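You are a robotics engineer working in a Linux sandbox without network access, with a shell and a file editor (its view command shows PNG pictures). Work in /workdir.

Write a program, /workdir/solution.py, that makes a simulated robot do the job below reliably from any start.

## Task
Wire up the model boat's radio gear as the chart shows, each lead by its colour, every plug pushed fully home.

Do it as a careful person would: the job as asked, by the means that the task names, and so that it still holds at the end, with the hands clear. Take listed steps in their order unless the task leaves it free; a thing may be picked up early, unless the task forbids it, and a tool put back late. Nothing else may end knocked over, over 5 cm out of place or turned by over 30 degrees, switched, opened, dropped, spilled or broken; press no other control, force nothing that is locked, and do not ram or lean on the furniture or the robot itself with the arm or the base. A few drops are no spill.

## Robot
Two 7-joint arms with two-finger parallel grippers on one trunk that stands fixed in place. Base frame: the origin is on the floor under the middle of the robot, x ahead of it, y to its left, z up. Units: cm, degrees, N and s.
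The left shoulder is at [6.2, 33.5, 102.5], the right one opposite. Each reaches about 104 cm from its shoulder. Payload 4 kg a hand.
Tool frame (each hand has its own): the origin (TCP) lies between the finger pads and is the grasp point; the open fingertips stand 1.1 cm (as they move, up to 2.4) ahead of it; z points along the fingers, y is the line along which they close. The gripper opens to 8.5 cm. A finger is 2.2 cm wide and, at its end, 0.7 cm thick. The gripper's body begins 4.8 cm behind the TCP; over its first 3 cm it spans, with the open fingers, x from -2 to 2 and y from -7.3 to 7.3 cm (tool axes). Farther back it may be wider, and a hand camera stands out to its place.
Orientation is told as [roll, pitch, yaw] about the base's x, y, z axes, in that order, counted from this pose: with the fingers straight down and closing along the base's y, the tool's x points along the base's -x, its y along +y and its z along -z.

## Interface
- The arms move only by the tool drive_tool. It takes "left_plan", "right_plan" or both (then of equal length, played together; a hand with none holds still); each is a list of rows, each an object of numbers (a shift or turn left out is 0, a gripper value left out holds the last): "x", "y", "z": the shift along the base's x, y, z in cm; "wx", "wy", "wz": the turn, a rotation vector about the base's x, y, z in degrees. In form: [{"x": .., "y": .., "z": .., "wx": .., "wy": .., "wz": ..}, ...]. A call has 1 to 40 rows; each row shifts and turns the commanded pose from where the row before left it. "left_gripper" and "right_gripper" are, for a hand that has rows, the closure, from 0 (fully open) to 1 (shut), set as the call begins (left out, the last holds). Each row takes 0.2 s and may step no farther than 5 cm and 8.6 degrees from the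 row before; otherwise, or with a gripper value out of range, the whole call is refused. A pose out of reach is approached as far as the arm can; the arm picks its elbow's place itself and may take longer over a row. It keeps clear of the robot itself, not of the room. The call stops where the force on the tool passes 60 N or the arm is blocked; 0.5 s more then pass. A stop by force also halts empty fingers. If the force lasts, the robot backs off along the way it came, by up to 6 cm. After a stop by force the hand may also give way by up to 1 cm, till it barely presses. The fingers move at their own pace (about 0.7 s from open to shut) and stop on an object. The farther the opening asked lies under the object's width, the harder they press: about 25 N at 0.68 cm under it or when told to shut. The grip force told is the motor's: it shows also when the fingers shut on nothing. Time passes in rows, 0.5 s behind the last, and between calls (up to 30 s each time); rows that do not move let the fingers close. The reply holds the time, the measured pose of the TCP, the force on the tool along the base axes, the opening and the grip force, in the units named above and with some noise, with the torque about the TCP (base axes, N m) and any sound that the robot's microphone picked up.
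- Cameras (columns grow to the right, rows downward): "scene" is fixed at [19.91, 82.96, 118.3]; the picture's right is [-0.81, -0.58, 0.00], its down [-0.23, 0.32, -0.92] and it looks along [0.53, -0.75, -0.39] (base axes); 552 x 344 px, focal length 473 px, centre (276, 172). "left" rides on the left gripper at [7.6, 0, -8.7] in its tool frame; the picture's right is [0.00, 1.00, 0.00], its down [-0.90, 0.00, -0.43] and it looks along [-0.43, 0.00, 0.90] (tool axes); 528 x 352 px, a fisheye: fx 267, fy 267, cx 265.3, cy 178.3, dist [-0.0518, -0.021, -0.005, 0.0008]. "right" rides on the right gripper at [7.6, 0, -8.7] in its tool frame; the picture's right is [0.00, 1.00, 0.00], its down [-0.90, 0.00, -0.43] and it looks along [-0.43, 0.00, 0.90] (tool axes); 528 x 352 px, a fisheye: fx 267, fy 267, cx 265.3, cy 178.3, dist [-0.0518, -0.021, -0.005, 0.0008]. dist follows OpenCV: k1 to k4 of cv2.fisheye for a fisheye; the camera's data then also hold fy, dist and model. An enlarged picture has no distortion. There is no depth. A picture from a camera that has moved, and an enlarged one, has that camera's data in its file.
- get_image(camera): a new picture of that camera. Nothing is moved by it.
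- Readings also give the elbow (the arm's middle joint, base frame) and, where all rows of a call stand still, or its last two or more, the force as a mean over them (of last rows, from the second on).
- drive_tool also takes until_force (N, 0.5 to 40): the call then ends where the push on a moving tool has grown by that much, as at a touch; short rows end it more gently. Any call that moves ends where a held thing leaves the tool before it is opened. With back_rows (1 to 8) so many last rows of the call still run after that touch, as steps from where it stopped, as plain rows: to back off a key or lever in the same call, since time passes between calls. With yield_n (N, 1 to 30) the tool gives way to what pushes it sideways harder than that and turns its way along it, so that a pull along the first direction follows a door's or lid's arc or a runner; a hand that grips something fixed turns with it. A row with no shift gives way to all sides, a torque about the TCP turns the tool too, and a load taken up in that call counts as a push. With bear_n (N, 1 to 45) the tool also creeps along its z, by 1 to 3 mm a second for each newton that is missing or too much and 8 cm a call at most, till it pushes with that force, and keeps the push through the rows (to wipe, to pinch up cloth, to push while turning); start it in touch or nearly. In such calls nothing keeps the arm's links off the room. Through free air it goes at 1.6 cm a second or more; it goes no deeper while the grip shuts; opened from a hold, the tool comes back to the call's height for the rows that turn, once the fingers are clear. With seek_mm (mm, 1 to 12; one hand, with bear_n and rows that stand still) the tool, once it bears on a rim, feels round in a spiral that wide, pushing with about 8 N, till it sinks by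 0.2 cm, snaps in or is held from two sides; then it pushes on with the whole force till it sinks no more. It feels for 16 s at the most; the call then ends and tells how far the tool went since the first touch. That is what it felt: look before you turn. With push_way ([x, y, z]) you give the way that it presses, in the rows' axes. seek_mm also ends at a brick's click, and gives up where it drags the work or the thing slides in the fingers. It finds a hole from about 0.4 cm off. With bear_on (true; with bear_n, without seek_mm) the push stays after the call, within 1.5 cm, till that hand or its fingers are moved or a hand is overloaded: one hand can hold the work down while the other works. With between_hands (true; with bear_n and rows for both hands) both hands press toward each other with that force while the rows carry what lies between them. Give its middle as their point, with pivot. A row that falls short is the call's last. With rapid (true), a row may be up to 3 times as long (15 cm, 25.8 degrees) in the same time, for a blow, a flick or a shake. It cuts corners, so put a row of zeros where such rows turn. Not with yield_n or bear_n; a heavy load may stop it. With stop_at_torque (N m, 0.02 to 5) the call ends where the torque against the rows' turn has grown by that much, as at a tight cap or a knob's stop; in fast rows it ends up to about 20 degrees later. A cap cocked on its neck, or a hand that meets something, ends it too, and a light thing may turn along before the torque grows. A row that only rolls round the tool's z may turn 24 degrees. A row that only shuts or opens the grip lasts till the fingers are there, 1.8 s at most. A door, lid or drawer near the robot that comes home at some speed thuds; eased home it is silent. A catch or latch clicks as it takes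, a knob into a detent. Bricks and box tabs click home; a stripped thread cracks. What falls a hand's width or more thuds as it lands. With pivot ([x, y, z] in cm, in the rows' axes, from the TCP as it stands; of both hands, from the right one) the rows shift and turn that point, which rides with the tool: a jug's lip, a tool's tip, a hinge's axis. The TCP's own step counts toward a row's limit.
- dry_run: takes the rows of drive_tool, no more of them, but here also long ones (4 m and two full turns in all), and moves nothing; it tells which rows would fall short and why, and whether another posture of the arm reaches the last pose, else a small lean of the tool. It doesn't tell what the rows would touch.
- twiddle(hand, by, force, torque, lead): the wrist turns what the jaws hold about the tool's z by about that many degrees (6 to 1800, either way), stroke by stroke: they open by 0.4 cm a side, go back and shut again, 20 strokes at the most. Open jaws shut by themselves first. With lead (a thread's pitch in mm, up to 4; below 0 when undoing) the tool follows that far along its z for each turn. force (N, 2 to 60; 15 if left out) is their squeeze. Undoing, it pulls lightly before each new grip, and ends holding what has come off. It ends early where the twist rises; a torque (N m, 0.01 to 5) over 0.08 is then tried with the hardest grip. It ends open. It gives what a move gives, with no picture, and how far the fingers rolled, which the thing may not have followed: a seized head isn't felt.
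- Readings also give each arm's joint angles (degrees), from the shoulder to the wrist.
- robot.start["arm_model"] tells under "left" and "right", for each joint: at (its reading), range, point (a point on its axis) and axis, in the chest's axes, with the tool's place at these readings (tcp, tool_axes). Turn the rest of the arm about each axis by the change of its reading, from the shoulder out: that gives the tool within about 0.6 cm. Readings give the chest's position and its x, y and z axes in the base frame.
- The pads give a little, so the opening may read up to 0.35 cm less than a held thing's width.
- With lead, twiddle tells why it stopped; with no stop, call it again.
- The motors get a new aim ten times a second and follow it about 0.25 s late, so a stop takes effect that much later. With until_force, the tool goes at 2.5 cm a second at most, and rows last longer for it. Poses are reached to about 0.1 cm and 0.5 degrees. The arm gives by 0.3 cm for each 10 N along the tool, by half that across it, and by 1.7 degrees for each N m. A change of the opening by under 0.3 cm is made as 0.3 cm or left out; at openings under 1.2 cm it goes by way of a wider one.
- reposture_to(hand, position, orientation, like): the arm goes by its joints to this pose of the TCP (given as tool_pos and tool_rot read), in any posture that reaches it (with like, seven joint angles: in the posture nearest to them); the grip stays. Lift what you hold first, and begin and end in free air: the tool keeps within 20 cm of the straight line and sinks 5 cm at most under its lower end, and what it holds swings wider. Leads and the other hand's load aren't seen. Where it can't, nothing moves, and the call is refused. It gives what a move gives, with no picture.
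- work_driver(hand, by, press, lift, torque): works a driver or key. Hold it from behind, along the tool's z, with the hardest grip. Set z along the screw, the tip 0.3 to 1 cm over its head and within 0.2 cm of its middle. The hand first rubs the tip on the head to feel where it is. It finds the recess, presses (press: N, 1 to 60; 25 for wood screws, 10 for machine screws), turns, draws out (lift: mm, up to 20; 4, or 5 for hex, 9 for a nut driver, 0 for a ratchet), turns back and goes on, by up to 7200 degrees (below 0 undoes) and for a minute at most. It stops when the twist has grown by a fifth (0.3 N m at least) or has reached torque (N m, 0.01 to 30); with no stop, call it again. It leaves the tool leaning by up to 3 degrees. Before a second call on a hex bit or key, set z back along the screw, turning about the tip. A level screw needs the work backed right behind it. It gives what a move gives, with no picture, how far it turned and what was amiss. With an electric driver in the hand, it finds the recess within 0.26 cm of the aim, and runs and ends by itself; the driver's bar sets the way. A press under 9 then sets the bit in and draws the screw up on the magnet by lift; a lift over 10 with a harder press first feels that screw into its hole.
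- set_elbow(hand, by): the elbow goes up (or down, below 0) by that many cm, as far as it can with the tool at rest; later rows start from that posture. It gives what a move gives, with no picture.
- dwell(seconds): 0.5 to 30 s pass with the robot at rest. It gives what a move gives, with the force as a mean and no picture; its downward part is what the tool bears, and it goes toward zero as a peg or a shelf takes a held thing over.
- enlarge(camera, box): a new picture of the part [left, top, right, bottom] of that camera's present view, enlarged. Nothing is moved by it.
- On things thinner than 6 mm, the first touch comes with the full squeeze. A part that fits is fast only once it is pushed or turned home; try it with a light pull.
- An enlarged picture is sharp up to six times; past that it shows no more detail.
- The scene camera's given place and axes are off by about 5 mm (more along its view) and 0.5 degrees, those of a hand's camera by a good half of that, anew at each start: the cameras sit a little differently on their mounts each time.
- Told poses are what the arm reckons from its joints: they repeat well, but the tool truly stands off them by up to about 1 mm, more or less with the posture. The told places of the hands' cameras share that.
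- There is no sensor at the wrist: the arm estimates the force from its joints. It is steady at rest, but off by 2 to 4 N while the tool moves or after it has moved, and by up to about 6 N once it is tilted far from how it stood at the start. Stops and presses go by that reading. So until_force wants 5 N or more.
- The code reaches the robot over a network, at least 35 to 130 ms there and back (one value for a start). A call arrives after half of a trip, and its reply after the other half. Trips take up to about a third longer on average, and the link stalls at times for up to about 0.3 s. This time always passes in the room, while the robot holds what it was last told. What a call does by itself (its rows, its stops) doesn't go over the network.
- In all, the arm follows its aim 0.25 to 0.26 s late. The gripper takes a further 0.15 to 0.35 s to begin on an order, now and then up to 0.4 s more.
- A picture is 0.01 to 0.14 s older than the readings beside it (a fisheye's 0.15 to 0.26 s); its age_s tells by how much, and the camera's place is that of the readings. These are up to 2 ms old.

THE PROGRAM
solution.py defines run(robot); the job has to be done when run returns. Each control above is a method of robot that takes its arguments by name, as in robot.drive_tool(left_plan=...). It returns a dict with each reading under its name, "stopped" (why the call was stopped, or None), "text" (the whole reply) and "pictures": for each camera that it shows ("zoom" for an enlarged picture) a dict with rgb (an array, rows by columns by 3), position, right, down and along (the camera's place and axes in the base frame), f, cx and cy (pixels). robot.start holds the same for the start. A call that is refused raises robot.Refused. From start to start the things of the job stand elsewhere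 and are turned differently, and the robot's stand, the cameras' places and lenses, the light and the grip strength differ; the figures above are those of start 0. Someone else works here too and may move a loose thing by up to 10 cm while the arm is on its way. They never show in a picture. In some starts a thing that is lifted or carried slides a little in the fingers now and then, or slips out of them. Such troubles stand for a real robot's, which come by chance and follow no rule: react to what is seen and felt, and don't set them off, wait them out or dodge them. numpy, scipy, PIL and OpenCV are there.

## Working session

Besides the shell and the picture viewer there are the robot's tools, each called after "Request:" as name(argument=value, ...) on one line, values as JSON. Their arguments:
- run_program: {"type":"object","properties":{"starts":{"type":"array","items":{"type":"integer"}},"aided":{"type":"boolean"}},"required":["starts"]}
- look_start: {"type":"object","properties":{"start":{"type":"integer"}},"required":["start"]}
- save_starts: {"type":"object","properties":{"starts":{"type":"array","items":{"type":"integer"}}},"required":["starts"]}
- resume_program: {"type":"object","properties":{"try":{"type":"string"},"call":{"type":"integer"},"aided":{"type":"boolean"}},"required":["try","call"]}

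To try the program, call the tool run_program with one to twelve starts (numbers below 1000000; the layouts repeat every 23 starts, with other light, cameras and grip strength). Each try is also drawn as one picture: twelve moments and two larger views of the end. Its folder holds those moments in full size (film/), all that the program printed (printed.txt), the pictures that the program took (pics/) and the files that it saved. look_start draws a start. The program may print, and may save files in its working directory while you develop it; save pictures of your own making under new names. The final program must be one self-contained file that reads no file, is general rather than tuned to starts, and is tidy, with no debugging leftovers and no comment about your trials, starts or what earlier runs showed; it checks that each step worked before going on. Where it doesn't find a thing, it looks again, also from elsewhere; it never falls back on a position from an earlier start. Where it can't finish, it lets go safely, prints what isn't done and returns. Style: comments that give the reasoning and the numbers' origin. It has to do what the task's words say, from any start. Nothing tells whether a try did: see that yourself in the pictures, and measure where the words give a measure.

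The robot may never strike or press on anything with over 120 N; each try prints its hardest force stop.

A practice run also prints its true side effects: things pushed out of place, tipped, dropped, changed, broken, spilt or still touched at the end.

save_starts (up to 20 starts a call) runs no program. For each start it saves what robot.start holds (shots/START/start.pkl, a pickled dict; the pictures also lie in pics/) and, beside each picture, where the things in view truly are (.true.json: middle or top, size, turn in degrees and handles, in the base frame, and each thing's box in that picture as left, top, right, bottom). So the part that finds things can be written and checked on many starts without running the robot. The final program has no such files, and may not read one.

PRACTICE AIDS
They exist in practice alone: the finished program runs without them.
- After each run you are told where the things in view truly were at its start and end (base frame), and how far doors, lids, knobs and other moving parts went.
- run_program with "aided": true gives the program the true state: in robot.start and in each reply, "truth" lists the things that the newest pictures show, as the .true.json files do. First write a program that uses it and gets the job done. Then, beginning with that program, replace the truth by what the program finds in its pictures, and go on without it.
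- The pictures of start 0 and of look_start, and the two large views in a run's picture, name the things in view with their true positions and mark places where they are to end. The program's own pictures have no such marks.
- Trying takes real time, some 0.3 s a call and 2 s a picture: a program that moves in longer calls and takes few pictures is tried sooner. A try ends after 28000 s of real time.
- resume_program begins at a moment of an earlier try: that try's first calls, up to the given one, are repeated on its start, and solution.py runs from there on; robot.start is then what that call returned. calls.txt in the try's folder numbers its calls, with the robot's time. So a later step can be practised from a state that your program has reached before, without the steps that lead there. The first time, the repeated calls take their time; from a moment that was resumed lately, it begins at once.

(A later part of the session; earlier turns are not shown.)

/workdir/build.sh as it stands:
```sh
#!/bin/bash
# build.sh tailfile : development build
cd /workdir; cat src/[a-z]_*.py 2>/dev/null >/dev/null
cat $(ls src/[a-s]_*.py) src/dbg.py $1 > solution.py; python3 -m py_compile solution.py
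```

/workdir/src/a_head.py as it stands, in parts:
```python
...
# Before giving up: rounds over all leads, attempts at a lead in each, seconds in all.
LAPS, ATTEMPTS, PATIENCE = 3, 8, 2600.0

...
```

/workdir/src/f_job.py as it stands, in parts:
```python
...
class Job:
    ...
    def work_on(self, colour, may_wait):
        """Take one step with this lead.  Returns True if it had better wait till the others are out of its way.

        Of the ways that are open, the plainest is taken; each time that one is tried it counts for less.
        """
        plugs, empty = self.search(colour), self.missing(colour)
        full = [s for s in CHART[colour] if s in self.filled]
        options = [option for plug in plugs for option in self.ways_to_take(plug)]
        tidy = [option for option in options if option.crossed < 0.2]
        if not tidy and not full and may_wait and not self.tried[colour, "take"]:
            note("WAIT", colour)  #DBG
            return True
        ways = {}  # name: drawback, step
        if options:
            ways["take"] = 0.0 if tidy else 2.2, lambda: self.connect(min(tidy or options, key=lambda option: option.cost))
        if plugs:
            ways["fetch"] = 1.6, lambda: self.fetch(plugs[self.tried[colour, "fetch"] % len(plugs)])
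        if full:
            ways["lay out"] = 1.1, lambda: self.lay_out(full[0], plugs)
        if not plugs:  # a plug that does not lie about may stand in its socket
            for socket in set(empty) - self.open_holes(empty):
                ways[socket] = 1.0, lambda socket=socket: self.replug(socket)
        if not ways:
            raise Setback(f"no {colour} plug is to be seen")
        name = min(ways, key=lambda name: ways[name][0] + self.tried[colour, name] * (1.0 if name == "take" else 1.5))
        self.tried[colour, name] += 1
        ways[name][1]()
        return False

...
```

```bash
cd /workdir && cat src/d_arms.py src/e_plan.py src/t_run.py src/dbg.py
```

```text
# ---------------------------------------------------------------- moving

class Arms:
    """The robot's controls, with the latest readings.

    A pose is (TCP, yaw, lean), see tool_axes.  Yaw is not wrapped: it counts from the posture
    in which the last joint is in the middle of its range, so a move never winds it past its end.
    """

    def __init__(self, robot):
        self.robot = robot
        self.reading = dict(robot.start)
        self.mounts = dict.fromkeys(HANDS, np.zeros(6))
        self.gains = dict.fromkeys(HANDS, np.ones(3, np.float32))
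        self.heard = set()
        # The cameras' told places stand off the tools' by a fixed 1 to 2 mm; all is reckoned in the cameras' terms.
        self.offsets = {h: np.zeros(3) for h in HANDS}
        self.offsets = {h: robot.start["pictures"][h]["position"] - self.tcp(h) - self.axes(h) @ CAMERA_AT for h in HANDS}
        self.shoulder, self.yaw = {}, {}
        chest, chest_axes = np.array(self.reading["chest position"]), np.array(self.reading["chest axes"])
        for hand in HANDS:
            self.shoulder[hand] = chest + np.array(robot.start["arm_model"][hand]["point"][1]) @ chest_axes
            self.count_yaw(hand)
        self.first = {h: (View(robot.start["pictures"][h]), self.tcp(h), self.axes(h)) for h in HANDS}

    def count_yaw(self, hand):
        """With the fingers down the last joint's axis is upright: its angle tells which way the hand has turned."""
        self.yaw[hand] = self.outward(hand, self.tcp(hand)) - SIDE[hand] * self.joints(hand)[6]
        self.yaw[hand] = self.pose(hand)[1]

    def call(self, control, **arguments):
        try:
            reply = getattr(self.robot, control)(**arguments)
        except self.robot.Refused as refusal:
            raise Setback(f"{control} was refused: {refusal}")
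        self.reading.update(reply)
        self.heard |= {sound for line in reply["text"].splitlines() if line.startswith("heard:") for sound in ("snap", "pop") if sound in line}
        for hand in HANDS:
            self.yaw[hand] = self.pose(hand)[1]
        trace(control, arguments, reply)  #DBG
        return reply

    def tcp(self, hand):
        return self.reading[hand + "_tool_pos"] + self.offsets[hand]

    def axes(self, hand):
        turn = Rotation.from_euler("xyz", self.reading[hand + "_tool_rot"], degrees=True)
        return turn.as_matrix() @ np.diag([-1.0, 1.0, -1.0])

    def gap(self, hand):
        return self.reading[hand + "_finger_gap"]

    def force(self, hand):
        return np.array(self.reading[hand + "_force"], float)

    def joints(self, hand):
        return self.reading[hand + "_joint angles"]

    def pose(self, hand):
        axes = self.axes(hand)
        yaw = self.yaw[hand] + wrap(bearing(axes[:, 1]) + 90 - self.yaw[hand])
        return self.tcp(hand), yaw, np.degrees(np.arctan2(axes[:, 2] @ heading(yaw), -axes[2, 2]))

    def outward(self, hand, point):
        """The bearing of a point from the shoulder."""
        return bearing(point - self.shoulder[hand])

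    def stretch(self, hand, pose):
        """How far the wrist is from the shoulder in this pose."""
        return np.linalg.norm(pose[0] - WRIST_TO_TCP * tool_axes(*pose[1:])[:, 2] - self.shoulder[hand])

    def within_reach(self, hand, tips, axes):
        """These tool axes, tipped about the fingertips toward the shoulder if the arm is too short."""
        way, length = tips - self.shoulder[hand], WRIST_TO_TCP + FINGERTIP
        far = np.linalg.norm(way)
        widest = np.arccos(np.clip((far ** 2 + length ** 2 - ARM_LENGTH ** 2) / (2 * far * length), -1, 1))
        excess = np.arccos(axes[:, 2] @ way / far) - widest
        return axes if excess <= 0 else Rotation.from_rotvec(excess * unit(np.cross(axes[:, 2], way))).as_matrix() @ axes

    def unfolded(self, hand, tips, yaw, lean, side):
        """This yaw, turned to that side of the arm as far as it takes to keep the elbow off its end."""
        for _ in range(40):
            if np.linalg.norm(tips - (WRIST_TO_TCP + FINGERTIP) * tool_axes(yaw, lean)[:, 2] - self.shoulder[hand]) < ARM_FOLDED:
                yaw += side
        return yaw

    def rows(self, hand, poses, step):
        """Rows through these poses, on which the fingertips go along straight lines."""
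        rows = []
        last, at, axes = self.pose(hand), self.tcp(hand), self.axes(hand)
        side = 1 if poses[-1][1] + last[1] > 2 * self.outward(hand, at) else -1
        for pose in poses:
            ends = [np.r_[p[0] + FINGERTIP * tool_axes(*p[1:])[:, 2], p[1:]] for p in (last, pose)]
            span = ends[1] - ends[0]
            count = int(max(1, np.ceil(np.linalg.norm(span[:3]) / step), np.ceil(np.linalg.norm(span[3:]) / 7.0)))
            for k in range(1, count + 1):
                now = ends[0] + span * k / count
                next_axes = self.within_reach(hand, now[:3], tool_axes(self.unfolded(hand, now[:3], *now[3:], side), now[4]))
                next_at = now[:3] - FINGERTIP * next_axes[:, 2]
                row = np.r_[next_at - at, Rotation.from_matrix(next_axes @ axes.T).as_rotvec(degrees=True)]
                parts = int(np.linalg.norm(row[3:]) / 8.5) + 1  # a row may turn by 8.6 degrees at most
                rows += [row / parts] * parts
                at, axes = next_at, next_axes
            last = pose
        return rows

    def move(self, paths, gap=None, step=3.0, **options):
        """Drive the hands along their paths ({hand: poses}); returns why it stopped, or None.

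        Two still rows at the end let the hand come to rest, since a picture is up to 0.26 s old.
        Twenty rows turn by less than half a turn, so the yaw's count is kept from call to call.
        """
        plans = {hand: self.rows(hand, poses, step) for hand, poses in paths.items()}
        length = max(map(len, plans.values())) + 2
        for first in range(0, length, 20):
            arguments = {hand + "_plan": plan((rows + [()] * length)[first:min(first + 20, length)])
                         for hand, rows in plans.items()}
            if gap is not None:
                arguments.update({hand + "_gripper": closure(gap) for hand in plans})
            stopped = self.call("drive_tool", **arguments, **options)["stopped"]
            if stopped:
                return stopped
        return None

    def is_at(self, hand, pose):
        tips = [at + FINGERTIP * tool_axes(yaw, lean)[:, 2] for at, yaw, lean in (self.pose(hand), pose)]
        return np.linalg.norm(tips[0] - tips[1]) < 1.0

    def go(self, hand, *poses, **options):
        """Move one hand through free air, and see that it arrived."""
        stopped = self.move({hand: poses}, **options)
        if stopped or not self.is_at(hand, poses[-1]):
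            raise Setback(f"the {hand} hand did not get there ({stopped or 'out of reach'})")

    def step(self, hand, rows, **options):
        """Plain rows.  They go on from the pose last commanded, which under a load is not the one measured."""
        return self.call("drive_tool", **{hand + "_plan": plan(rows)}, **options)["stopped"]

    def grip(self, hand, gap):
        self.step(hand, [()], **{hand + "_gripper": closure(gap)})

    def settle_posture(self, hand, anyway=False):
        """With the fingers down in free air: get the elbow up and neither shoulder nor wrist flipped.

        From any other posture the swing to the sockets runs a joint into its end.
        """
        joints = self.joints(hand)
        if anyway or joints[1] < 0 or abs(joints[2]) > 110 or abs(joints[4]) > 100 or joints[5] < 0:
            with suppress(Setback):  # a refusal moves nothing, and the posture may still do
                self.call("reposture_to", hand=hand, position=self.reading[hand + "_tool_pos"],
                          orientation=self.reading[hand + "_tool_rot"],
                          like=[0, 30, 0, 80, 0, 70, float(np.clip(-SIDE[hand] * self.yaw[hand], -150, 150))])
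                self.count_yaw(hand)

    def picture(self, hand, box=None):
        reply = self.call("get_image", camera=hand) if box is None else self.call("enlarge", camera=hand, box=box)
        view = View(reply["pictures"][hand if box is None else "zoom"], self.mounts[hand])
        view.gain = self.gains[hand]
        self.offsets[hand] += 0.3 * (view.told_at - self.tcp(hand) - self.axes(hand) @ CAMERA_AT)  # averages out the rounding
        return view

    def picture_of(self, hand, spot, half):
        """An enlarged picture that shows about `half` to each side of `spot`."""
        view, at, axes = self.first[hand]
        spot = at + axes @ ((spot - self.tcp(hand)) @ self.axes(hand))  # as if the hand were still there
        size = min(view.focal[0] * np.arctan(half / np.linalg.norm(spot - view.at)), 170)
        middle = np.clip(view.project(spot), size + 1, np.array(view.rgb.shape[1::-1]) - size - 1)
        return self.picture(hand, [int(v) for v in (*(middle - size), *(middle + size))])


def plan(rows):
    return [dict(zip(("x", "y", "z", "wx", "wy", "wz"), map(float, row))) for row in rows]


def looking_at(target, distance, yaw, lean):
    """The pose from which a hand's camera has `target` in the middle of what the fingers leave free."""
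    return target - tool_axes(yaw, lean) @ (CAMERA_AT + distance * CAMERA_ALONG), yaw, lean


def raised(pose, by):
    return pose[0] + by * UP, pose[1], pose[2]


def drawn_back(pose, by):
    return pose[0] - by * tool_axes(*pose[1:])[:, 2], pose[1], pose[2]


# ---------------------------------------------------------------- planning

def hand_points(gap):
    """Points all over the hand, too close for the aerial to pass between, in the tool frame."""
    points = []
    for z in np.arange(FINGERTIP, -8.0, -0.7):
        width = np.interp(z, [-6.7, -2.0, 0.0, 1.4, FINGERTIP], [7.2, gap / 2 + 3.6, gap / 2 + 1.4, gap / 2 + 1.1, gap / 2 + 0.7])
        half = PAD_HALF if z > -1.4 else 2.0
        inner = gap / 2 if z > -4.8 else 0.4
        points += [(x, sign * y, z) for x in np.linspace(-half, half, int(2.5 * half) + 1) for sign in (-1, 1)
                   for y in np.linspace(inner, width, int(1.2 * (width - inner)) + 2)]
    points += [(*(4.0 * heading(a)[:2]), z) for a in np.arange(0.0, 360, 24) for z in np.arange(-8.0, -32, -2)]
    for x, z in (((6, 9.4), (-8.2, -11.6)), ((3.5, 7.3), (-14, -17)), ((-6, -3), (-8.3, -12))):  # camera and housings
        points += [(a, b, c) for a in np.linspace(*x, 3) for b in (-2.2, -1.1, 0, 1.1, 2.2) for c in np.linspace(*z, 3)]
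    return np.array(points)


OPEN_HAND, SHUT_HAND = hand_points(APPROACH_GAP), hand_points(2 * BARREL_RADIUS)


class Hold:
    """A plug in the tool frame: the middle of its barrel, and its tilt.

    At tilt 0 the plug lies square to the fingers; above 0 they lean toward the pin.
    """

    def __init__(self, at, tilt):
        self.at, self.tilt = np.array(at, float), tilt
        self.pin = np.array([-np.cos(np.radians(tilt)), 0.0, np.sin(np.radians(tilt))])
        self.ahead = self.at[0] / self.pin[0]  # of the pads' middle, about which the plug can swivel
        self.pivot = self.at - self.ahead * self.pin

    @staticmethod
    def of(plug, pose):
        """The hold that closing the jaws in this pose gives: they centre and align the plug."""
        return Hold((plug.at - pose[0]) @ tool_axes(*pose[1:]) * [1, 0, 1], plug.pitch - pose[2])

    def swivelled(self, tilt):
        return Hold(self.pivot + self.ahead * Hold(self.at, tilt).pin, tilt)

    def lowered(self, by, pose):
        """The hold that looks the same to the camera, but has the plug lower by this much in this pose."""
        sight = self.at + BARREL_HALF * self.pin - CAMERA_AT
        return Hold(self.at - by * sight / (tool_axes(*pose[1:]) @ sight)[2], self.tilt)

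    def pose(self, at, yaw, pitch):
        """The hand's pose that has the plug's middle at `at`."""
        return at - tool_axes(yaw, pitch - self.tilt) @ self.at, yaw, pitch - self.tilt

    def tip(self, colour, pose):
        """Where the pin's tip is with the hand in this pose."""
        return pose[0] + tool_axes(*pose[1:]) @ (self.at + (BARREL_HALF + PIN_LENGTH[colour in POWER_LEADS]) * self.pin)

    def on_tip(self, colour, tip, yaw, lean):
        """The hand's pose that has the pin's tip at `tip`."""
        return tip - self.tip(colour, (0.0, yaw, lean)), yaw, lean

    def is_firm(self):
        """Enough barrel is in the pads, and enough stands out for them to stay clear of the module."""
        free = BARREL_HALF - (np.array([-PAD_HALF, 0, FINGERTIP]) - self.at) @ self.pin
        return 0.05 < free < 1.4 and self.pivot[2] < FINGERTIP + 0.05


class Planner:
    """Chooses grasps, places to swivel a plug or lay it down, and the way to hold it over a socket."""

    def __init__(self, arms, board, filled):
        self.arms, self.board, self.filled = arms, board, filled
        self.loose = []  # the plugs last seen lying about

    def boxes(self, but=None):
        """All plugs except `but`, as boxes like the fixtures."""
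        boxes = [(-0.65, 0.65, y - 0.65, y + 0.65, top + BARREL_HALF + RELIEF_END) for y, top in map(SOCKETS.get, self.filled)]
        return boxes + [(x - 0.55, x + 0.55, y - 0.55, y + 0.55, z + BARREL_RADIUS) for plug in self.loose
                        if but is None or np.linalg.norm(plug.at - but.at) > 1.0
                        for t in (-0.8, 0, 0.8) for x, y, z in [self.board.to_board(plug.at + t * plug.pin)]]

    def room(self, pose, but=None, points=OPEN_HAND):
        """The least distance of the hand from anything but the table, on its last 5 cm to this pose."""
        axes = tool_axes(*pose[1:])
        points = np.concatenate([pose[0] + 0.2 * UP + points @ axes.T - by * axes[:, 2] for by in (0.0, 2.3, 5.0)])
        low = points[:, 2] < self.board.table + 12  # higher up there is only the chart
        return min(self.board.clearance(points[low], self.boxes(but)).min(initial=9.0), self.board.off_chart(points).min())

    def hold(self, plug, tilt, aside=0.0, deepest=DEEPEST):
        """The deepest hold at this tilt that what the plug lies on allows."""
        lean = np.radians(plug.pitch - tilt)
        height = plug.at[2] + 0.4 * np.sin(np.radians(plug.pitch)) - self.board.floor(plug.at) - 0.04
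        beyond = np.clip((height - PAD_HALF * abs(np.sin(lean))) / max(np.cos(lean), 0.3), 0.0, deepest)
        behind = 0.3 + 0.26 * beyond  # at the best tilt that leaves 0.55 cm of the barrel free below the pads
        return Hold(np.array([0.0, aside, FINGERTIP - beyond]) + behind * Hold(np.zeros(3), tilt).pin, tilt)

    def grasp(self, hand, plug, hold):
        """The hand's pose for this hold, with the yaw inside the last joint's range."""
        outward = self.arms.outward(hand, plug.at)
        return hold.pose(plug.at, outward + np.clip(wrap(plug.yaw - outward), -YAW_RANGE, YAW_RANGE), plug.pitch)

    def reaches(self, hand, pose):
        return abs(pose[2]) < 55 and ARM_FOLDED < self.arms.stretch(hand, pose) < ARM_LENGTH - 0.2

    def best_hold(self, hand, plug, costs=TILT_COST, asides=(0.0, -0.45, 0.45, -0.85, 0.85, -1.25, 1.25), deepest=DEEPEST):
        """The cheapest hold that the hand can take, and its cost; no hold if there is none.

        Next to an obstacle the plug is taken off the middle of the jaws.  More than 0.45 cm off, a
        finger has to come down beside it first and then shove it over.
        """
        best = np.inf, None
        for cost, tilt, aside in sorted((cost + 9 * aside ** 2, tilt, aside) for tilt, cost in costs.items() for aside in asides):
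            if cost >= best[0]:
                break
            hold = self.hold(plug, tilt, aside, deepest)
            pose = self.grasp(hand, plug, hold)
            if self.reaches(hand, pose):
                room = self.room(pose, plug)
                if abs(aside) > 0.5 and room > 0.15:
                    room = min(room, self.room(raised(self.grasp(hand, plug, self.hold(plug, tilt, np.sign(aside) * 0.45)), 1.2), plug))
                cost += 16 * max(0.0, 0.55 - room)
                if room > 0.15 and cost < best[0]:
                    best = cost, hold
        return best

    def wall(self, hand, colour, hold, near):
        """Where on a module's back face to swivel a plug: the place for its pin's tip, the hand's yaw and its lean.

        The steeper the plug stands, the better the wall's push turns it; but the more the hand leans,
        the nearer it comes to the plugs that are already in.
        """
        places = []
        for middle, half, top, _ in MODULES:
            for y in np.arange(middle - half + 0.9, middle + half - 0.8, 0.7):
                tip = self.board.to_base([MODULE_X[1], y, top - 1.0])
                if self.board.clearance(tip + 1.6 * self.board.axes[:, 0]) > 1.0:
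                    places += [(abs(y - near) + 0.1 * abs(yaw - 0.6 * self.arms.outward(hand, tip)) + 0.35 * abs(lean + hold.tilt - 46),
                                tip, self.board.yaw + yaw, lean) for yaw in (-18, 0, 18) for lean in (40, 46, 52, 58)]
        best = np.inf, None
        for cost, tip, yaw, lean in sorted(places, key=lambda place: place[0]):
            if cost >= best[0]:
                break
            poses = [hold.on_tip(colour, tip + 1.2 * heading(yaw), yaw, lean), hold.swivelled(BEST_TILT + 6).on_tip(colour, tip, yaw, lean)]
            if ARM_FOLDED + 1 < self.arms.stretch(hand, raised(poses[1], 3.0)) and self.arms.stretch(hand, poses[0]) < ARM_LENGTH - 1:
                room = min(self.room(raised(pose, -0.2), points=SHUT_HAND) for pose in poses)
                cost += 14 * max(0.0, 0.7 - room)
                if room > 0.15 and cost < best[0]:
                    best = cost, (tip, yaw, lean)
        if best[1] is None:
            raise Setback("there is no room to turn the plug in the fingers")
        return best[1]

    def stays_clear(self, plug, socket, margin=0.0):
        """Will this plug stay off the board's edge when its mate goes into that socket?"""
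        x, y, _ = self.board.to_board(plug.at)
        return x > CLEAR_BEHIND + margin and np.hypot(x, y - SOCKETS[socket][0]) > CLEAR_REACH + margin

    def open_place(self, plug, anchor, cords, fits):
        """The plug as it should be laid down: on bare table, easy to take, and where its cord leaves it in peace.

        `anchor` is the tail of its plugged-in mate, if any; `fits` tells whether a place will do otherwise.
        """
        y = self.board.to_board(plug.at if anchor is None else anchor)[1]
        # `cords` leaves out this lead, so the first stretch of the mate's cord counts with the plugs.
        others = [p.at - behind * p.pin for p in self.loose if np.linalg.norm(p.at - plug.at) > 1.0
                  for behind in ((0, 4, 8) if p.colour == plug.colour else (0,))]
        options = []
        for at in self.board.to_base(lattice(np.arange(14.5, 21, 1.0), np.clip(y + np.arange(-18.0, 19, 1.5), -44, 46), BARREL_RADIUS)):
            natural = plug.yaw if anchor is None else bearing(anchor - at)
            for turn in (-30, 0, 30):
                laid = Plug(plug.colour, [*at, natural + turn, 0.0])
                moved = np.linalg.norm(at - plug.at)
                pull = 0.0 if anchor is None else abs(np.linalg.norm((anchor - at)[:2]) - SLACK_REACH)
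                crowd = max([0.0] + [4.5 - np.linalg.norm(other - at) for other in others])
                taking = min([40] + [TILT_COST[tilt] for tilt in (14, 0, -8, -15) for hand in HANDS
                                     if self.reaches(hand, self.grasp(hand, laid, self.hold(laid, tilt + 3)))])
                # With neither end plugged in, a lead that is laid across another would be dragged along with that.
                crosses = anchor is None and cords.query(np.linspace(plug.at, at - 6 * laid.pin, 40)[:, :2])[0].min() < 0.3
                options.append((0.4 * moved + 4 * max(0.0, 3 - moved) + 1.5 * pull + 4 * crowd + taking + 0.06 * abs(turn)
                                + 30 * clutter(laid, cords, True) + 8 * crosses, laid))
        for _, laid in sorted(options, key=lambda option: option[0]):
            if fits(laid) and any(self.best_hold(hand, laid, asides=(0.0,))[0] < 12 for hand in HANDS):
                return laid
        raise Setback(f"there is no free place for the {plug.colour} plug")

    def socket_yaw(self, hand, socket, hold):
        """From which side to hold the plug over a socket: clear of its neighbours, the elbow not folded up."""
        top = self.board.socket(socket)

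        def cost(yaw):
            seated = hold.pose(top + BARREL_HALF * UP, yaw, 90.0)
            folded = max(0.0, ARM_FOLDED + 2.5 - self.arms.stretch(hand, raised(seated, 7.0)))
            x, y, _ = self.board.to_board(seated[0] + OPEN_HAND @ tool_axes(*seated[1:]).T).T
            beside = min([9.0] + [np.hypot(x, y - SOCKETS[s][0]).min() - BARREL_RADIUS for s in self.filled if s != socket])
            return 10 * folded + 60 * max(0.0, 0.7 - beside) + 0.2 * abs(yaw - 0.6 * self.arms.outward(hand, top))

        return min(self.board.yaw + np.arange(-28.0, 29.0, 4.0), key=cost)


def clutter(plug, cords, with_middle=False):
    """Share of the patches where the fingertips come down (and where the plug is to lie) that a cord crosses."""
    offsets = lattice([-0.6, 0.35, 1.3], [-1.9, -1.3, 1.3, 1.9])
    if with_middle:
        offsets = np.r_[offsets, lattice(np.linspace(-2.4, 2.0, 6), [0.0])]
    spots = plug.at + offsets[:, :1] * heading(plug.yaw) + offsets[:, 1:] * heading(plug.yaw + 90)
    return np.mean(cords.query(spots[:, :2])[0] < 0.33)


def run(robot):
    job = Job(robot)
    job.attempt(job.wire)
    if job.planner is not None:
        job.attempt(job.park, HANDS)
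    for colour in CHART:
        for socket in job.missing(colour):
            print(f"not done: the {colour} lead is not plugged into {socket}")
    print(len(job.filled), round(_time.time() - _T0))  #DBG

# ======================================================================= development only
import pickle as _pickle, time as _time
_LOG = open("log.txt", "w")
_N = [0]
_T0 = _time.time()
np.set_printoptions(precision=2, suppress=True, linewidth=220)
def note(*a):
    print(f"[{_N[0]}]", *a, file=_LOG, flush=True)
def keep(name, obj):
    _pickle.dump(obj, open(f"k{_N[0]:03d}_{name}.pkl", "wb"))
def trace(control, arguments, reply):
    _N[0] += 1
    if reply.get("truth") is not None: _TRUTH[0] = reply["truth"]
    if control in ("get_image", "enlarge"):
        return
    if control == "dwell": print(f"  <{_N[0]}> dwell", file=_LOG)
    for h in HANDS:
        if h + "_plan" in arguments or arguments.get("hand") == h:
            extra = [l for l in reply["text"].splitlines() if l.startswith(("heard", "the "))]
            print(f"  <{_N[0]}> {reply['clock']} {control[:5]} {h[0]} n={len(arguments.get(h + '_plan', []))}", reply[h + "_tool_pos"], reply[h + "_tool_rot"], "F", reply[h + "_force"], "g", reply[h + "_finger_gap"], reply[h + "_finger_force"],
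                  "J", [int(j) for j in reply[h + "_joint angles"]], "el", int(reply[h + "_elbow"][2]), (reply["stopped"] or "")[:90], extra or "", file=_LOG, flush=True)
_TRUTH = [[]]
def truth_of(colour):
    t = _TRUTH[0]
    t = t.get("things", t) if isinstance(t, dict) else t
    return [(x["centre"], x.get("yaw"), x.get("tilt")) for x in t if x["name"] == colour + " plug"]
def truth_hold(colour, pose):
    axes = tool_axes(*pose[1:]); out = ""
    for c, yaw, tilt in truth_of(colour):
        if np.linalg.norm(c - pose[0]) < 4 and tilt is not None:
            t = 90 - tilt; pitch = min((t, -t, 180 - t), key=lambda p: abs(p - pose[2] - 3))
            h = Hold((np.array(c) - pose[0]) @ axes, pitch - pose[2])
            out += f"TRUE {h.at + (0.1 if colour not in POWER_LEADS else 0) * 0 * h.pin} {h.tilt:.1f}"
    return out
```

```bash
cd /workdir && cat src/b_view.py src/c_plugs.py
```

```text
# ---------------------------------------------------------------- pictures

class View:
    """A picture and its camera.  `mount` corrects the told place: shift and turn in camera axes."""

    def __init__(self, picture, mount=np.zeros(6)):
        self.rgb = np.asarray(picture["rgb"])
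        self.told_at = np.array(picture["position"], float)
        axes = np.array([picture["right"], picture["down"], picture["along"]], float).T
        self.told_axes = Rotation.from_matrix(axes).as_matrix()
        self.focal = np.array([picture["f"], picture.get("fy", picture["f"])], float)
        self.middle = np.array([picture["cx"], picture["cy"]], float)
        self.fisheye = np.array(picture["dist"]) if picture.get("model") == "fisheye" else None
        self.maps, self.gain = {}, np.ones(3, np.float32)
        self.set_mount(mount)

    def set_mount(self, mount):
        self.at = self.told_at + self.told_axes @ mount[:3]
        self.axes = self.told_axes @ Rotation.from_rotvec(mount[3:], degrees=True).as_matrix()

    def project(self, points):
        q = (np.asarray(points, float) - self.at) @ self.axes
        if self.fisheye is None:
            return q[..., :2] / np.maximum(q[..., 2:], 1e-3) * self.focal + self.middle
        off = np.maximum(np.linalg.norm(q[..., :2], axis=-1, keepdims=True), 1e-9)
        angle = np.minimum(np.arctan2(off, q[..., 2:]), 1.4)
        bent = angle * np.polyval(np.r_[self.fisheye[::-1], 1.0], angle ** 2)
        return q[..., :2] / off * bent * self.focal + self.middle

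    def sees(self, points, margin=3):
        pixel = self.project(points)
        return ((pixel > margin) & (pixel < np.array(self.rgb.shape[1::-1]) - margin)).all(-1)

    def sample(self, image, points):
        """Values of `image` at a 2-D array of points in space (pixel centres lie at +0.5)."""
        pixel = (self.project(points) - 0.5).astype(np.float32)
        return cv2.remap(image, pixel, None, cv2.INTER_LINEAR, borderMode=cv2.BORDER_REPLICATE)

    def slide(self, point, height):
        """Move a point along its line of sight to this height."""
        way = point - self.at
        return self.at + way * (height - self.at[2]) / way[..., 2:]


def level_grid(middle, half, step):
    """Square grid of points round `middle`: first index along x, second along y."""
    d = np.arange(-round(half / step), round(half / step) + 1) * step
    return middle + np.stack(np.broadcast_arrays(d[:, None], d[None, :], 0.0), -1)


def find_hole(view, near, radius, within):
    """Middle of the socket nearest to the look of one, on the level of `near`; None if unsure.

    A socket is a dark disc in a thin bright ring.  That step from dark to bright survives
    shadow, the black module and most glare, so it is all that is asked for.
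    """
    step = 0.02
    if not view.sees(near, 12):
        return None
    grid = level_grid(near, within + 0.5, step)
    grey = np.log(view.rgb.astype(np.float32).mean(2) + 12.0)
    patch = cv2.GaussianBlur(view.sample(grey, grid), (0, 0), 1.0)
    rays = heading(np.arange(0.0, 360.0, 11.25))[:, :2]
    n, edge = len(patch), int(0.5 / step)

    def shifted(offset):
        i, j = np.rint(offset / step).astype(int) + edge
        return patch[i:i + n - 2 * edge, j:j + n - 2 * edge]

    rise = np.stack([shifted(r * (radius + 0.025)) - shifted(r * (radius - 0.07)) for r in rays])
    score = np.minimum(rise, 0.25).mean(0) + np.minimum(np.percentile(rise, 25, axis=0), 0.25)
    middle = np.array(np.unravel_index(score.argmax(), score.shape), float) + edge
    # Fit a circle to the steepest rise on each ray, twice, leaving out hidden parts.
    along = np.arange(radius - 0.14, radius + 0.1, 0.005) / step
    for _ in range(2):
        at = (middle + rays[:, None] * along[None, :, None]).astype(np.float32)
        slope = np.diff(cv2.remap(patch, at[..., 1], at[..., 0], cv2.INTER_CUBIC), axis=1)
        slope = cv2.GaussianBlur(slope, (9, 1), 2.0)
        found = (along[slope.argmax(1)] + along[1:][slope.argmax(1)]) / 2
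        design, good = np.c_[rays, np.ones(len(rays))], slope.max(1) > 0.003
        for limit in (0.06, 0.035, 0.025):
            if good.sum() < 20:
                return None
            fit = np.linalg.lstsq(design[good], found[good], rcond=None)[0]
            good = (np.abs(design @ fit - found) < limit / step) & (slope.max(1) > 0.003)
        middle += fit[:2]
    if good.sum() < 22 or abs(fit[2] * step - radius + 0.02) > 0.055:
        return None
    return grid[0, 0] + np.r_[middle * step, 0.0]


class Board:
    """Where the board stands: its origin and its turn about the vertical."""

    def __init__(self, pose):
        self.pose = np.array(pose, float)
        self.origin, self.yaw, self.table = self.pose[:3], self.pose[3], self.pose[2]
        self.axes = Rotation.from_euler("z", self.yaw, degrees=True).as_matrix()

    def to_base(self, points):
        return np.asarray(points, float) @ self.axes.T + self.origin

    def to_board(self, points):
        return (points - self.origin) @ self.axes

    def socket(self, name):
        return self.to_base([0.0, *SOCKETS[name]])

    def open_to_plugs(self, points):
        """Is this on the table, within a lead's length of the board and short of the chart?"""
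        x, y, _ = np.moveaxis(self.to_board(points), -1, 0)
        return (x > -11) & (x < np.where(np.abs(y) < CHART_HALF, CHART_FOOT, 33)) & (np.abs(y) < 60)

    def floor(self, point):
        """The height of what is under a point."""
        x, y, z = self.to_board(point)
        return self.table + max([0.0] + [top for x0, x1, y0, y1, top in FIXTURES if x0 < x < x1 and y0 < y < y1 and top < z])

    def off_chart(self, points):
        x, y, z = np.moveaxis(self.to_board(points), -1, 0)
        return np.maximum((z - CHART_SLOPE * (x - CHART_FOOT)) / np.hypot(1.0, CHART_SLOPE), np.abs(y) - CHART_HALF)

    def clearance(self, points, boxes=()):
        """How far points are from the fixtures, the chart and any further boxes (not the table)."""
        x, y, z = np.moveaxis(self.to_board(points), -1, 0)
        gaps = [self.off_chart(points)]
        for x0, x1, y0, y1, top in [*FIXTURES, *boxes]:
            out = np.stack([np.maximum(x0 - x, x - x1), np.maximum(y0 - y, y - y1), z - top])
            gaps.append(np.linalg.norm(np.maximum(out, 0), axis=0) + np.minimum(out.max(0), 0))
        return np.min(gaps, axis=0)


def find_board(views):
    """Rough pose of the board from the five coloured module tops; None if they are not seen."""
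    tops = [(x, y + f * half, top, hue) for y, half, top, hue in MODULES if hue is not None
            for x in np.linspace(MODULE_X[0] + 0.4, MODULE_X[1] - 0.4, 4) for f in np.linspace(-0.9, 0.9, 4)]
    tops = np.array(tops)
    colours = [cv2.cvtColor(v.rgb.astype(np.float32) / 255, cv2.COLOR_RGB2HSV) for v in views]

    def share_seen(poses):
        points = (poses[:, None, :3] + heading(poses[:, 3])[:, None] * tops[:, :1]
                  + heading(poses[:, 3] + 90)[:, None] * tops[:, 1:2] + UP * tops[:, 2:3])
        hits = []
        for view, hsv in zip(views, colours):
            pixel = (view.project(points) - 0.5).astype(np.float32)
            h, s, v = cv2.split(cv2.remap(hsv, pixel, None, cv2.INTER_NEAREST))
            hits.append((np.abs(wrap(h - tops[:, 3])) < 14) & (s > 0.5) & (v > 0.15))
        return np.mean(hits, (0, 2))

    # Anywhere before the robot, at the height of a table, about square to the robot.
    poses = lattice(np.arange(48, 76, 2.0), np.arange(-26, 27, 2.0), np.arange(68, 81, 3.0), np.arange(-12, 13, 4.0))
    for size in (1.0, 0.4, 0.2):
        best = poses[share_seen(poses).argmax()]
        d = np.arange(-3, 4) * size
        poses = best + lattice(d, d, d, d)
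    share = share_seen(poses)
    return Board(poses[share > 0.97 * share.max()].mean(0)) if share.max() > 0.3 else None


def calibrate(shots, board):
    """Fit the board's pose and both cameras' mounts to the sockets seen in (hand, view) pairs.

    The mounts are told to about 3 mm and 0.3 degrees only, which is more than a hole's radius.
    Returns the board, the mounts and, for each hand, the number of views that bear them out.
    """
    guess = np.r_[board.pose, np.zeros(12)]
    prior = np.r_[np.full(4, 2.0), np.tile([0.4, 0.4, 0.4, 0.4, 0.4, 0.4], 2)]

    def apply(x):
        for hand, view in shots:
            view.set_mount(x[4 + 6 * HANDS.index(hand):][:6])
        return Board(x[:4])

    def misses(x, seen):
        """How far each line of sight passes from its socket, in the picture's two directions."""
        placed = apply(x)
        return np.array([(v.project(placed.socket(name)) - pixel) / v.focal * depth
                         for _, v, name, pixel, depth in seen])

    x, seen = guess, []
    for within in (1.2, 0.5):
        board, seen = apply(x), []
        for hand, view in shots:
            for name in SOCKETS:
                hole = find_hole(view, board.socket(name), HOLE_RADIUS[LEAD_OF[name] in POWER_LEADS], within)
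                if hole is not None:
                    seen.append((hand, view, name, view.project(hole), np.linalg.norm(hole - view.at)))
        if len(seen) < 8:
            return board, dict.fromkeys(HANDS, np.zeros(6)), dict.fromkeys(HANDS, 0)
        # Told poses are good to about 1 mm, so that is the scale of an honest miss.
        x = least_squares(lambda x: np.r_[misses(x, seen).ravel() / 0.1, (x - guess) / prior], x, loss="soft_l1").x
    good = np.linalg.norm(misses(x, seen), axis=1) < 0.25
    note("calib", np.round(x, 2), len(seen), good.sum(), np.sqrt((misses(x, seen)[good] ** 2).mean()).round(3))  #DBG
    keep("calib", dict(x=x, seen=[(h, v.told_at, v.told_axes, v.focal, v.middle, n, p, d) for h, v, n, p, d in seen]))  #DBG
    counts = {h: len({id(s[1]) for s, ok in zip(seen, good) if ok and s[0] == h}) for h in HANDS}
    return apply(x), dict(zip(HANDS, x[4:].reshape(2, 6))), counts



# ---------------------------------------------------------------- finding plugs

class Plug:
    """A plug: the middle of its barrel, the bearing of its tail and how far the tail is raised."""

    def __init__(self, colour, pose, score=1.0):
        self.colour, self.score = colour, score
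        self.pose = np.array(pose, float)
        self.at, self.yaw, self.pitch = self.pose[:3], self.pose[3], self.pose[4]
        self.pin = pin_way(self.pose)


def pin_way(poses):
    pitch = np.radians(poses[..., 4:])
    return -np.cos(pitch) * heading(poses[..., 3]) - np.sin(pitch) * UP


def colour_map(view, colour):
    """A picture that is about 1 higher on a lead of this colour than beside it."""
    if colour not in view.maps:
        rgb = cv2.GaussianBlur(view.rgb.astype(np.float32), (0, 0), 0.7) * view.gain
        if colour == "white":  # white is told by being brighter than what is next to it, in light or shade
            view.maps[colour] = np.log(rgb.min(2) + 10.0) / 0.3
        else:
            hue, saturation, value = cv2.split(cv2.cvtColor(rgb, cv2.COLOR_RGB2HSV))
            middle, tolerance = HUES[colour]
            view.maps[colour] = (ramp(-np.abs(wrap(hue - middle)), -1.5 * tolerance, -tolerance)
                                 * ramp(saturation, 0.25, 0.6) * ramp(value, 10, 25)).astype(np.float32)
    return view.maps[colour]


def table_gain(view, board):
    """Channel gains that make the bare table grey, which takes out the camera's colour cast."""
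    grid = level_grid(board.to_base([20.0, board.to_board(view.at)[1], 0.0]), 9.0, 0.3)
    rgb = view.sample(view.rgb, grid)[view.sees(grid)].astype(np.float32) + 1.0
    lit = rgb[rgb.sum(1) >= np.median(rgb.sum(1))]
    tint = np.median(lit / lit.mean(1, keepdims=True), axis=0)
    return np.clip(1.0 / tint, 0.85, 1.18).astype(np.float32)


# A plug's outline.  Flanks: place along the axis, radius.  Rims: place, radius, and angles round
# the half of the rim that shows, without its middle, which the pin or the cord hides.
FLANKS = [(t, 0.64) for t in (-1.0, -0.5, 0.0, 0.5, 1.0)] + [(-1.7, 0.33), (-2.1, 0.28)]
RIMS = [(BARREL_HALF, 0.63, (30, 55, 125, 150)), (-BARREL_HALF, 0.6, (20, 40, 140, 160))]


def outline(poses, eye, flanks=FLANKS, rims=RIMS):
    """Points on the outline of plugs as seen from `eye`, and the outward direction at each."""
    middle, pin = poses[:, None, :3], pin_way(poses)[:, None]
    side = unit(np.cross(pin, middle - eye))
    along, radius = np.array(flanks).T[..., None]
    points = [middle + along * pin + sign * radius * side for sign in (-1, 1)]
    normals = [np.broadcast_to(sign * side, points[0].shape) for sign in (-1, 1)]
    for along, radius, angles in rims:
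        end = middle + along * pin
        sight = unit(end - eye)
        squash = (sight * pin).sum(-1, keepdims=True)
        outward = np.sign(along) * unit(pin - squash * sight)
        turn = np.radians(angles)[:, None]
        points.append(end + radius * (np.cos(turn) * side + np.abs(squash) * np.sin(turn) * outward))
        normals.append(unit(np.abs(squash) * np.cos(turn) * side + np.sin(turn) * outward))
    return np.concatenate(points, 1), np.concatenate(normals, 1)


def likeness(poses, colour, views, probes=(0.06, 0.14, 0.28)):
    """For each view and pose, how much of the outline has the colour inside and not outside."""
    scores = []
    for view in views:
        points, normals = outline(poses, view.at)
        image = colour_map(view, colour)
        steps = [view.sample(image, points - d * normals) - view.sample(image, points + d * normals) for d in probes]
        scores.append((np.clip(steps, -0.3, 1.0) * view.sees(points)).mean((0, 2)))
    return np.array(scores)


def climb(score, start, spread, rounds=9, count=160):
    """Maximise by drawing trials round the best ones so far (the cross-entropy method)."""
    chance = np.random.default_rng(0)
    best, shape = np.array(start, float), np.diag(np.square(spread)) + 1e-12 * np.eye(len(start))
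    for _ in range(rounds):
        trials = best + chance.normal(size=(count, len(best))) @ np.linalg.cholesky(shape).T
        top = trials[np.argsort(-score(trials))[:count // 8]]
        shape = 0.3 * shape + 0.7 * (top - best).T @ (top - best) / len(top)
        best = top.mean(0)
    return best


def fit_plug(plug, views, spread):
    """The pose near `plug` that suits the views best."""
    def score(poses):
        stray = ((poses - plug.pose) / np.maximum(spread, 1e-3)) ** 2
        return likeness(poses, plug.colour, views).mean(0) - 0.002 * stray.sum(1)

    pose = climb(score, plug.pose, spread)
    return Plug(plug.colour, pose, likeness(pose[None], plug.colour, views).mean())


def fullness(pose, colour, view):
    """Share of the barrel's inside that stands out from its surroundings; lettering has gaps."""
    image, pin = colour_map(view, colour), pin_way(pose)
    side = unit(np.cross(pin, pose[:3] - view.at))
    inside = pose[:3] + np.linspace(-1.2, 1.2, 17)[:, None, None] * pin + np.linspace(-0.4, 0.4, 7)[:, None] * side
    points, normals = outline(pose[None], view.at)
    inside, around = view.sample(image, inside), np.median(view.sample(image, points + 0.3 * normals))
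    return np.mean(inside - around > 0.5 * max(np.percentile(inside, 75) - around, 0.3)) ** 2


def cord_sign(plug, views):
    """How clearly a cord leaves the tail, 3.4 cm from the middle, where a pin would have ended."""
    fan = np.repeat(plug.pose[None, None], 5, 0).repeat(25, 1)
    fan[..., 3] += np.linspace(-30, 30, 25)
    fan[..., 4] += np.linspace(-8, 8, 5)[:, None]
    ridges = [v.sample(colour_map(v, plug.colour), plug.at - 3.4 * pin_way(fan)) for v in views]
    return np.mean([np.minimum(r.max(1) - np.median(r, axis=1), 1.0) for r in ridges])


def disc(radius):
    size = 2 * int(round(radius)) + 1
    return cv2.getStructuringElement(cv2.MORPH_ELLIPSE, (size, size))


def find_plugs(colour, views, board, spot, half):
    """All plugs of this colour within `half` of `spot` that two of the views agree on, the clearest first."""
    step, found = 0.12, []
    grid = level_grid(np.r_[spot[:2], board.table + BARREL_RADIUS], half + 3.0, step)
    for view in views:
        # Barrels are wider than cords and narrower than modules or the chart's fields.
        flat = view.sample(colour_map(view, colour), grid)
        blobs = cv2.morphologyEx(flat, cv2.MORPH_OPEN, disc(0.4 / step)) - cv2.morphologyEx(flat, cv2.MORPH_OPEN, disc(1.0 / step))
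        blobs = cv2.GaussianBlur(np.minimum(blobs, 1.0) * view.sees(grid), (0, 0), 0.6 / step)
        peaks = (blobs == cv2.dilate(blobs, disc(1.2 / step))) & (blobs > 0.25) & board.open_to_plugs(grid)
        for peak in grid[peaks][np.argsort(-blobs[peaks])][:10]:
            seeing = [v for v in views if v.sees(peak, 8)]
            if len(seeing) < 2 or any(np.linalg.norm(view.slide(p.at, peak[2]) - peak) < 1.3 for p in found):
                continue
            # One view gives the line of sight; the others tell how high on it the plug is.
            places = np.array([view.slide(peak, board.table + h) for h in np.arange(BARREL_RADIUS, 9.0, 0.55)])
            poses = np.array([[*at, yaw, pitch] for at in places[board.clearance(places) > 0.2]
                              for yaw in range(0, 360, 15) for pitch in (0, 35, 70)])
            if not len(poses):
                continue
            rough = likeness(poses, colour, seeing, (0.35,)).mean(0)
            if rough.max() < PLUG_SEEN:
                continue
            ends = [fit_plug(Plug(colour, pose), seeing, [0.3, 0.3, 0.4, 10, 12])
                    for pose in (poses[rough.argmax()], poses[rough.argmax()] * [1, 1, 1, 1, -1] + [0, 0, 0, 180, 0])]
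            for end in ends:  # a plug is as sure as its second best view
                scores = likeness(end.pose[None], colour, seeing)[:, 0] * [fullness(end.pose, colour, v) for v in seeing]
                end.score = np.sort(scores)[-2] * (0.6 + 0.4 * cord_sign(end, seeing)) * (end.pitch > -45)
            plug = max(ends, key=lambda p: p.score)
            if (plug.score > PLUG_SEEN and plug.at[2] > board.table and board.open_to_plugs(plug.at)
                    and board.clearance(plug.at) > 0.3 and all(np.linalg.norm(plug.at - p.at) > 1.1 for p in found)):
                found.append(plug)
    return sorted(found, key=lambda p: -p.score)


TRACE_STEP = 0.6


def streak_map(view, colour, spot):
    """Like colour_map, from 0 to 1, but only for what is under 2 cm wide at the distance of `spot`."""
    width = int(2.0 * view.focal[0] / ((spot - view.at) @ view.axes[:, 2])) | 1
    streaks = cv2.morphologyEx(colour_map(view, colour), cv2.MORPH_TOPHAT, np.ones((width, width), np.uint8))
    return ramp(streaks, 0.4, 1.2) if colour == "white" else streaks


def cord_points(colour, views, spot, half, heights):
    """Places (x, y) round `spot` where all views show this lead at one of these heights."""
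    streaks = [cv2.dilate(streak_map(v, colour, spot), disc(2)) for v in views]
    points = [np.full((1, 2), 1e3)]
    for height in heights:
        grid = level_grid(np.r_[spot[:2], height], half, 0.15)
        seen = np.array([v.sees(grid) for v in views])
        shown = np.array([v.sample(s, grid) > 0.5 for v, s in zip(views, streaks)])
        points.append(grid[(shown | ~seen).all(0) & (2 * seen.sum(0) > len(views))][:, :2])
    return np.concatenate(points)


def trace_cord(plug, views, board, length):
    """Points along the cord from a plug's tail on, as far as it shows within this length (a beam search)."""
    step, bends = TRACE_STEP, np.random.default_rng(0).normal(size=(60, 3)) * 0.25
    streaks = [cv2.GaussianBlur(streak_map(v, plug.colour, plug.at), (0, 0), 1.5) for v in views]
    paths, ways = (plug.at - RELIEF_END * plug.pin)[None, None], -plug.pin[None]
    totals, shown = np.zeros(1), np.ones((1, 1))
    for _ in range(int(length / step)):
        next_ways = unit(ways[:, None] + bends)
        ends = paths[:, -1:] + step * next_ways
        seen = np.mean([v.sample(s, ends) * v.sees(ends) for v, s in zip(views, streaks)], axis=0)
        buried = (ends[..., 2] < board.table - 0.1) | (board.clearance(ends) < -0.2)
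        gains = totals[:, None] + seen - 0.8 * ((next_ways - ways[:, None]) ** 2).sum(-1) - buried
        i, j = np.unravel_index(np.argsort(-gains.ravel())[:80], gains.shape)
        paths, shown = np.concatenate([paths[i], ends[i, j, None]], 1), np.c_[shown[i], seen[i, j]]
        ways, totals = next_ways[i, j], gains[i, j]
    lost = np.flatnonzero(np.convolve(shown[0], np.ones(3) / 3, "valid") < 0.4)
    return paths[0, :lost[0] + 1] if len(lost) else paths[0]


def believable(plug, views, board):
    """A plug that does not show clearly has to lie on something and have a cord.

    White lettering on the modules and the chart, and the light along the board's edge, can pass for a white plug.
    """
    lying = 0.35 < plug.at[2] - board.floor(plug.at) < 1.8 and -15 < plug.pitch < 45
    if plug.colour != "white":
        sure, likely = plug.score > PLUG_SURE, plug.score > PLUG_LIKELY and lying
    else:
        behind = board.to_board(plug.at)[0] - BOARD_BACK
        sure, likely = plug.score > 0.8 and lying and behind > 0, plug.score > 0.6 and lying and 2 < behind < 19
    return sure or (likely and len(trace_cord(plug, views, board, 6.0)) > 7)


def edge_map(view, blur):
    """The direction of edges as (cos, sin) of twice its angle, about 1 long on any clear edge, faint or strong."""
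    if blur not in view.maps:
        log = np.log(cv2.GaussianBlur(view.rgb.astype(np.float32), (0, 0), 1.2) + 15.0)
        dx, dy = (cv2.Sobel(log, cv2.CV_32F, *order, scale=0.125) for order in ((1, 0), (0, 1)))
        power = (dx ** 2 + dy ** 2).sum(2)
        doubled = np.dstack([(dx ** 2 - dy ** 2).sum(2), 2 * (dx * dy).sum(2)])
        scale = (power + cv2.dilate(power, disc(3))) / 2 + 0.015 ** 2  # the last is the pictures' grain
        view.maps[blur] = cv2.GaussianBlur(doubled / scale[..., None], (0, 0), blur)
    return view.maps[blur]


def edge_share(poses, colour, view, blur):
    """Like likeness, for one close view.

    The glossy barrel and the pin mirror what is round them, so here any edge that runs the right way
    counts, also those inside the outline (at angles below 0).
    """
    shoulder, tip = PIN_RIMS[colour in POWER_LEADS]
    flanks = [(-2.2, 0.26), (-1.85, 0.31), shoulder]
    rims = [(BARREL_HALF, 0.63, (25, 40, 55, 70, 110, 125, 140, 155)), (-1.33, 0.61, (20, 35, 50, 130, 145, 160)),
            (*shoulder, (30, 50, 130, 150)), (*tip, (60, 80, 100, 120))]
    inner = [(-1.24, 0.63, (-30, -50, -70, -90, -110, -130, -150)), (-1.33, 0.38, (-50, -90, -130)), (-RELIEF_END, 0.24, (-50, -90, -130))]
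    points, normals = outline(poses, view.at, flanks, rims + inner)
    x, y = np.moveaxis(unit(view.project(points + 0.01 * normals) - view.project(points)), -1, 0)
    along = (view.sample(edge_map(view, blur), points) * np.dstack([x * x - y * y, 2 * x * y])).sum(-1)
    return 1.2 * along.mean(1) + 0.2 * likeness(poses, colour, [view], (0.06,))[0]


def find_hold(colour, hold, shots, leeway):
    """How the plug lies between the fingers in these (pose, view) pairs, and how well that shows.

    One camera cannot tell how far along its line of sight the plug is; that is taken from `hold`.
    The plug may have turned by `leeway` degrees since, and have slid by 0.04 cm for each of them.
    """
    def in_tool(x):
        """x: slide along the plug, place across the jaws, depth, tilt (about the pads' middle)."""
        tilt = np.radians(x[:, 3:])
        pin = np.c_[-np.cos(tilt), 0 * tilt, np.sin(tilt)]
        return hold.pivot * [1, 0, 1] + (hold.ahead + x[:, :1]) * pin + np.c_[0 * tilt, x[:, 1:3]]

    def shown(x, blur):
        return np.mean([edge_share(np.c_[at + in_tool(x) @ tool_axes(yaw, lean).T, np.full(len(x), yaw), lean + x[:, 3]], colour, view, blur)
                        for (at, yaw, lean), view in shots], axis=0)

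    def score(x, blur=1.5):
        return shown(x, blur) - 0.004 * (((x - [0, 0, 0, hold.tilt]) / [0.6, 0.2, 0.05, 12]) ** 2).sum(1)

    trials = lattice(0.04 * np.arange(-leeway, leeway + 1, 2), np.arange(-0.24, 0.25, 0.08), 0.0, hold.tilt + np.arange(-leeway, leeway + 1, 3))
    x = climb(score, trials[score(trials, 2.5).argmax()], [0.08, 0.04, 0.03, 3.0])
    at = in_tool(x[None])[0]
    return Hold(at - (at - CAMERA_AT) * x[2] / (at - CAMERA_AT)[2], x[3]), shown(x[None], 1.5)[0]


def find_seat(colour, view, top):
    """How far a plug stands over the socket's rim at `top`, from a low view, and how well it shows."""
    across = bearing(top - view.at) + 90
    lift, aside, slant = lattice(np.arange(-0.3, 0.8, 0.03), np.arange(-0.24, 0.25, 0.03), np.arange(-4.0, 4.1, 2.0)).T
    poses = np.c_[top + np.outer(lift, UP) + np.outer(aside, heading(across)), np.full(len(lift), across), 90 + slant]
    poses[:, :3] -= BARREL_HALF * pin_way(poses)
    scores = edge_share(poses, colour, view, 1.5)
    return lift[scores.argmax()], scores.max()
```

```bash
cd /workdir && python3 - <<'E'
import re
p='src/f_job.py'; s=open(p).read()
old='''        if not tidy and not full and may_wait and not self.tried[colour, "take"]:'''
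new='''        begun = full or any(count for (lead, _), count in self.tried.items() if lead == colour)
        if not tidy and may_wait and not begun:'''
assert old in s
s=s.replace(old,new)
open(p,'w').write(s)
p='src/a_head.py'; s=open(p).read()
s=s.replace("LAPS, ATTEMPTS, PATIENCE = 3, 8, 2600.0","LAPS, ATTEMPTS, PATIENCE = 3, 8, 4000.0")
open(p,'w').write(s)
E
./build.sh src/t_run.py && cp -r src old/src_026
```

```text
(no output)
```

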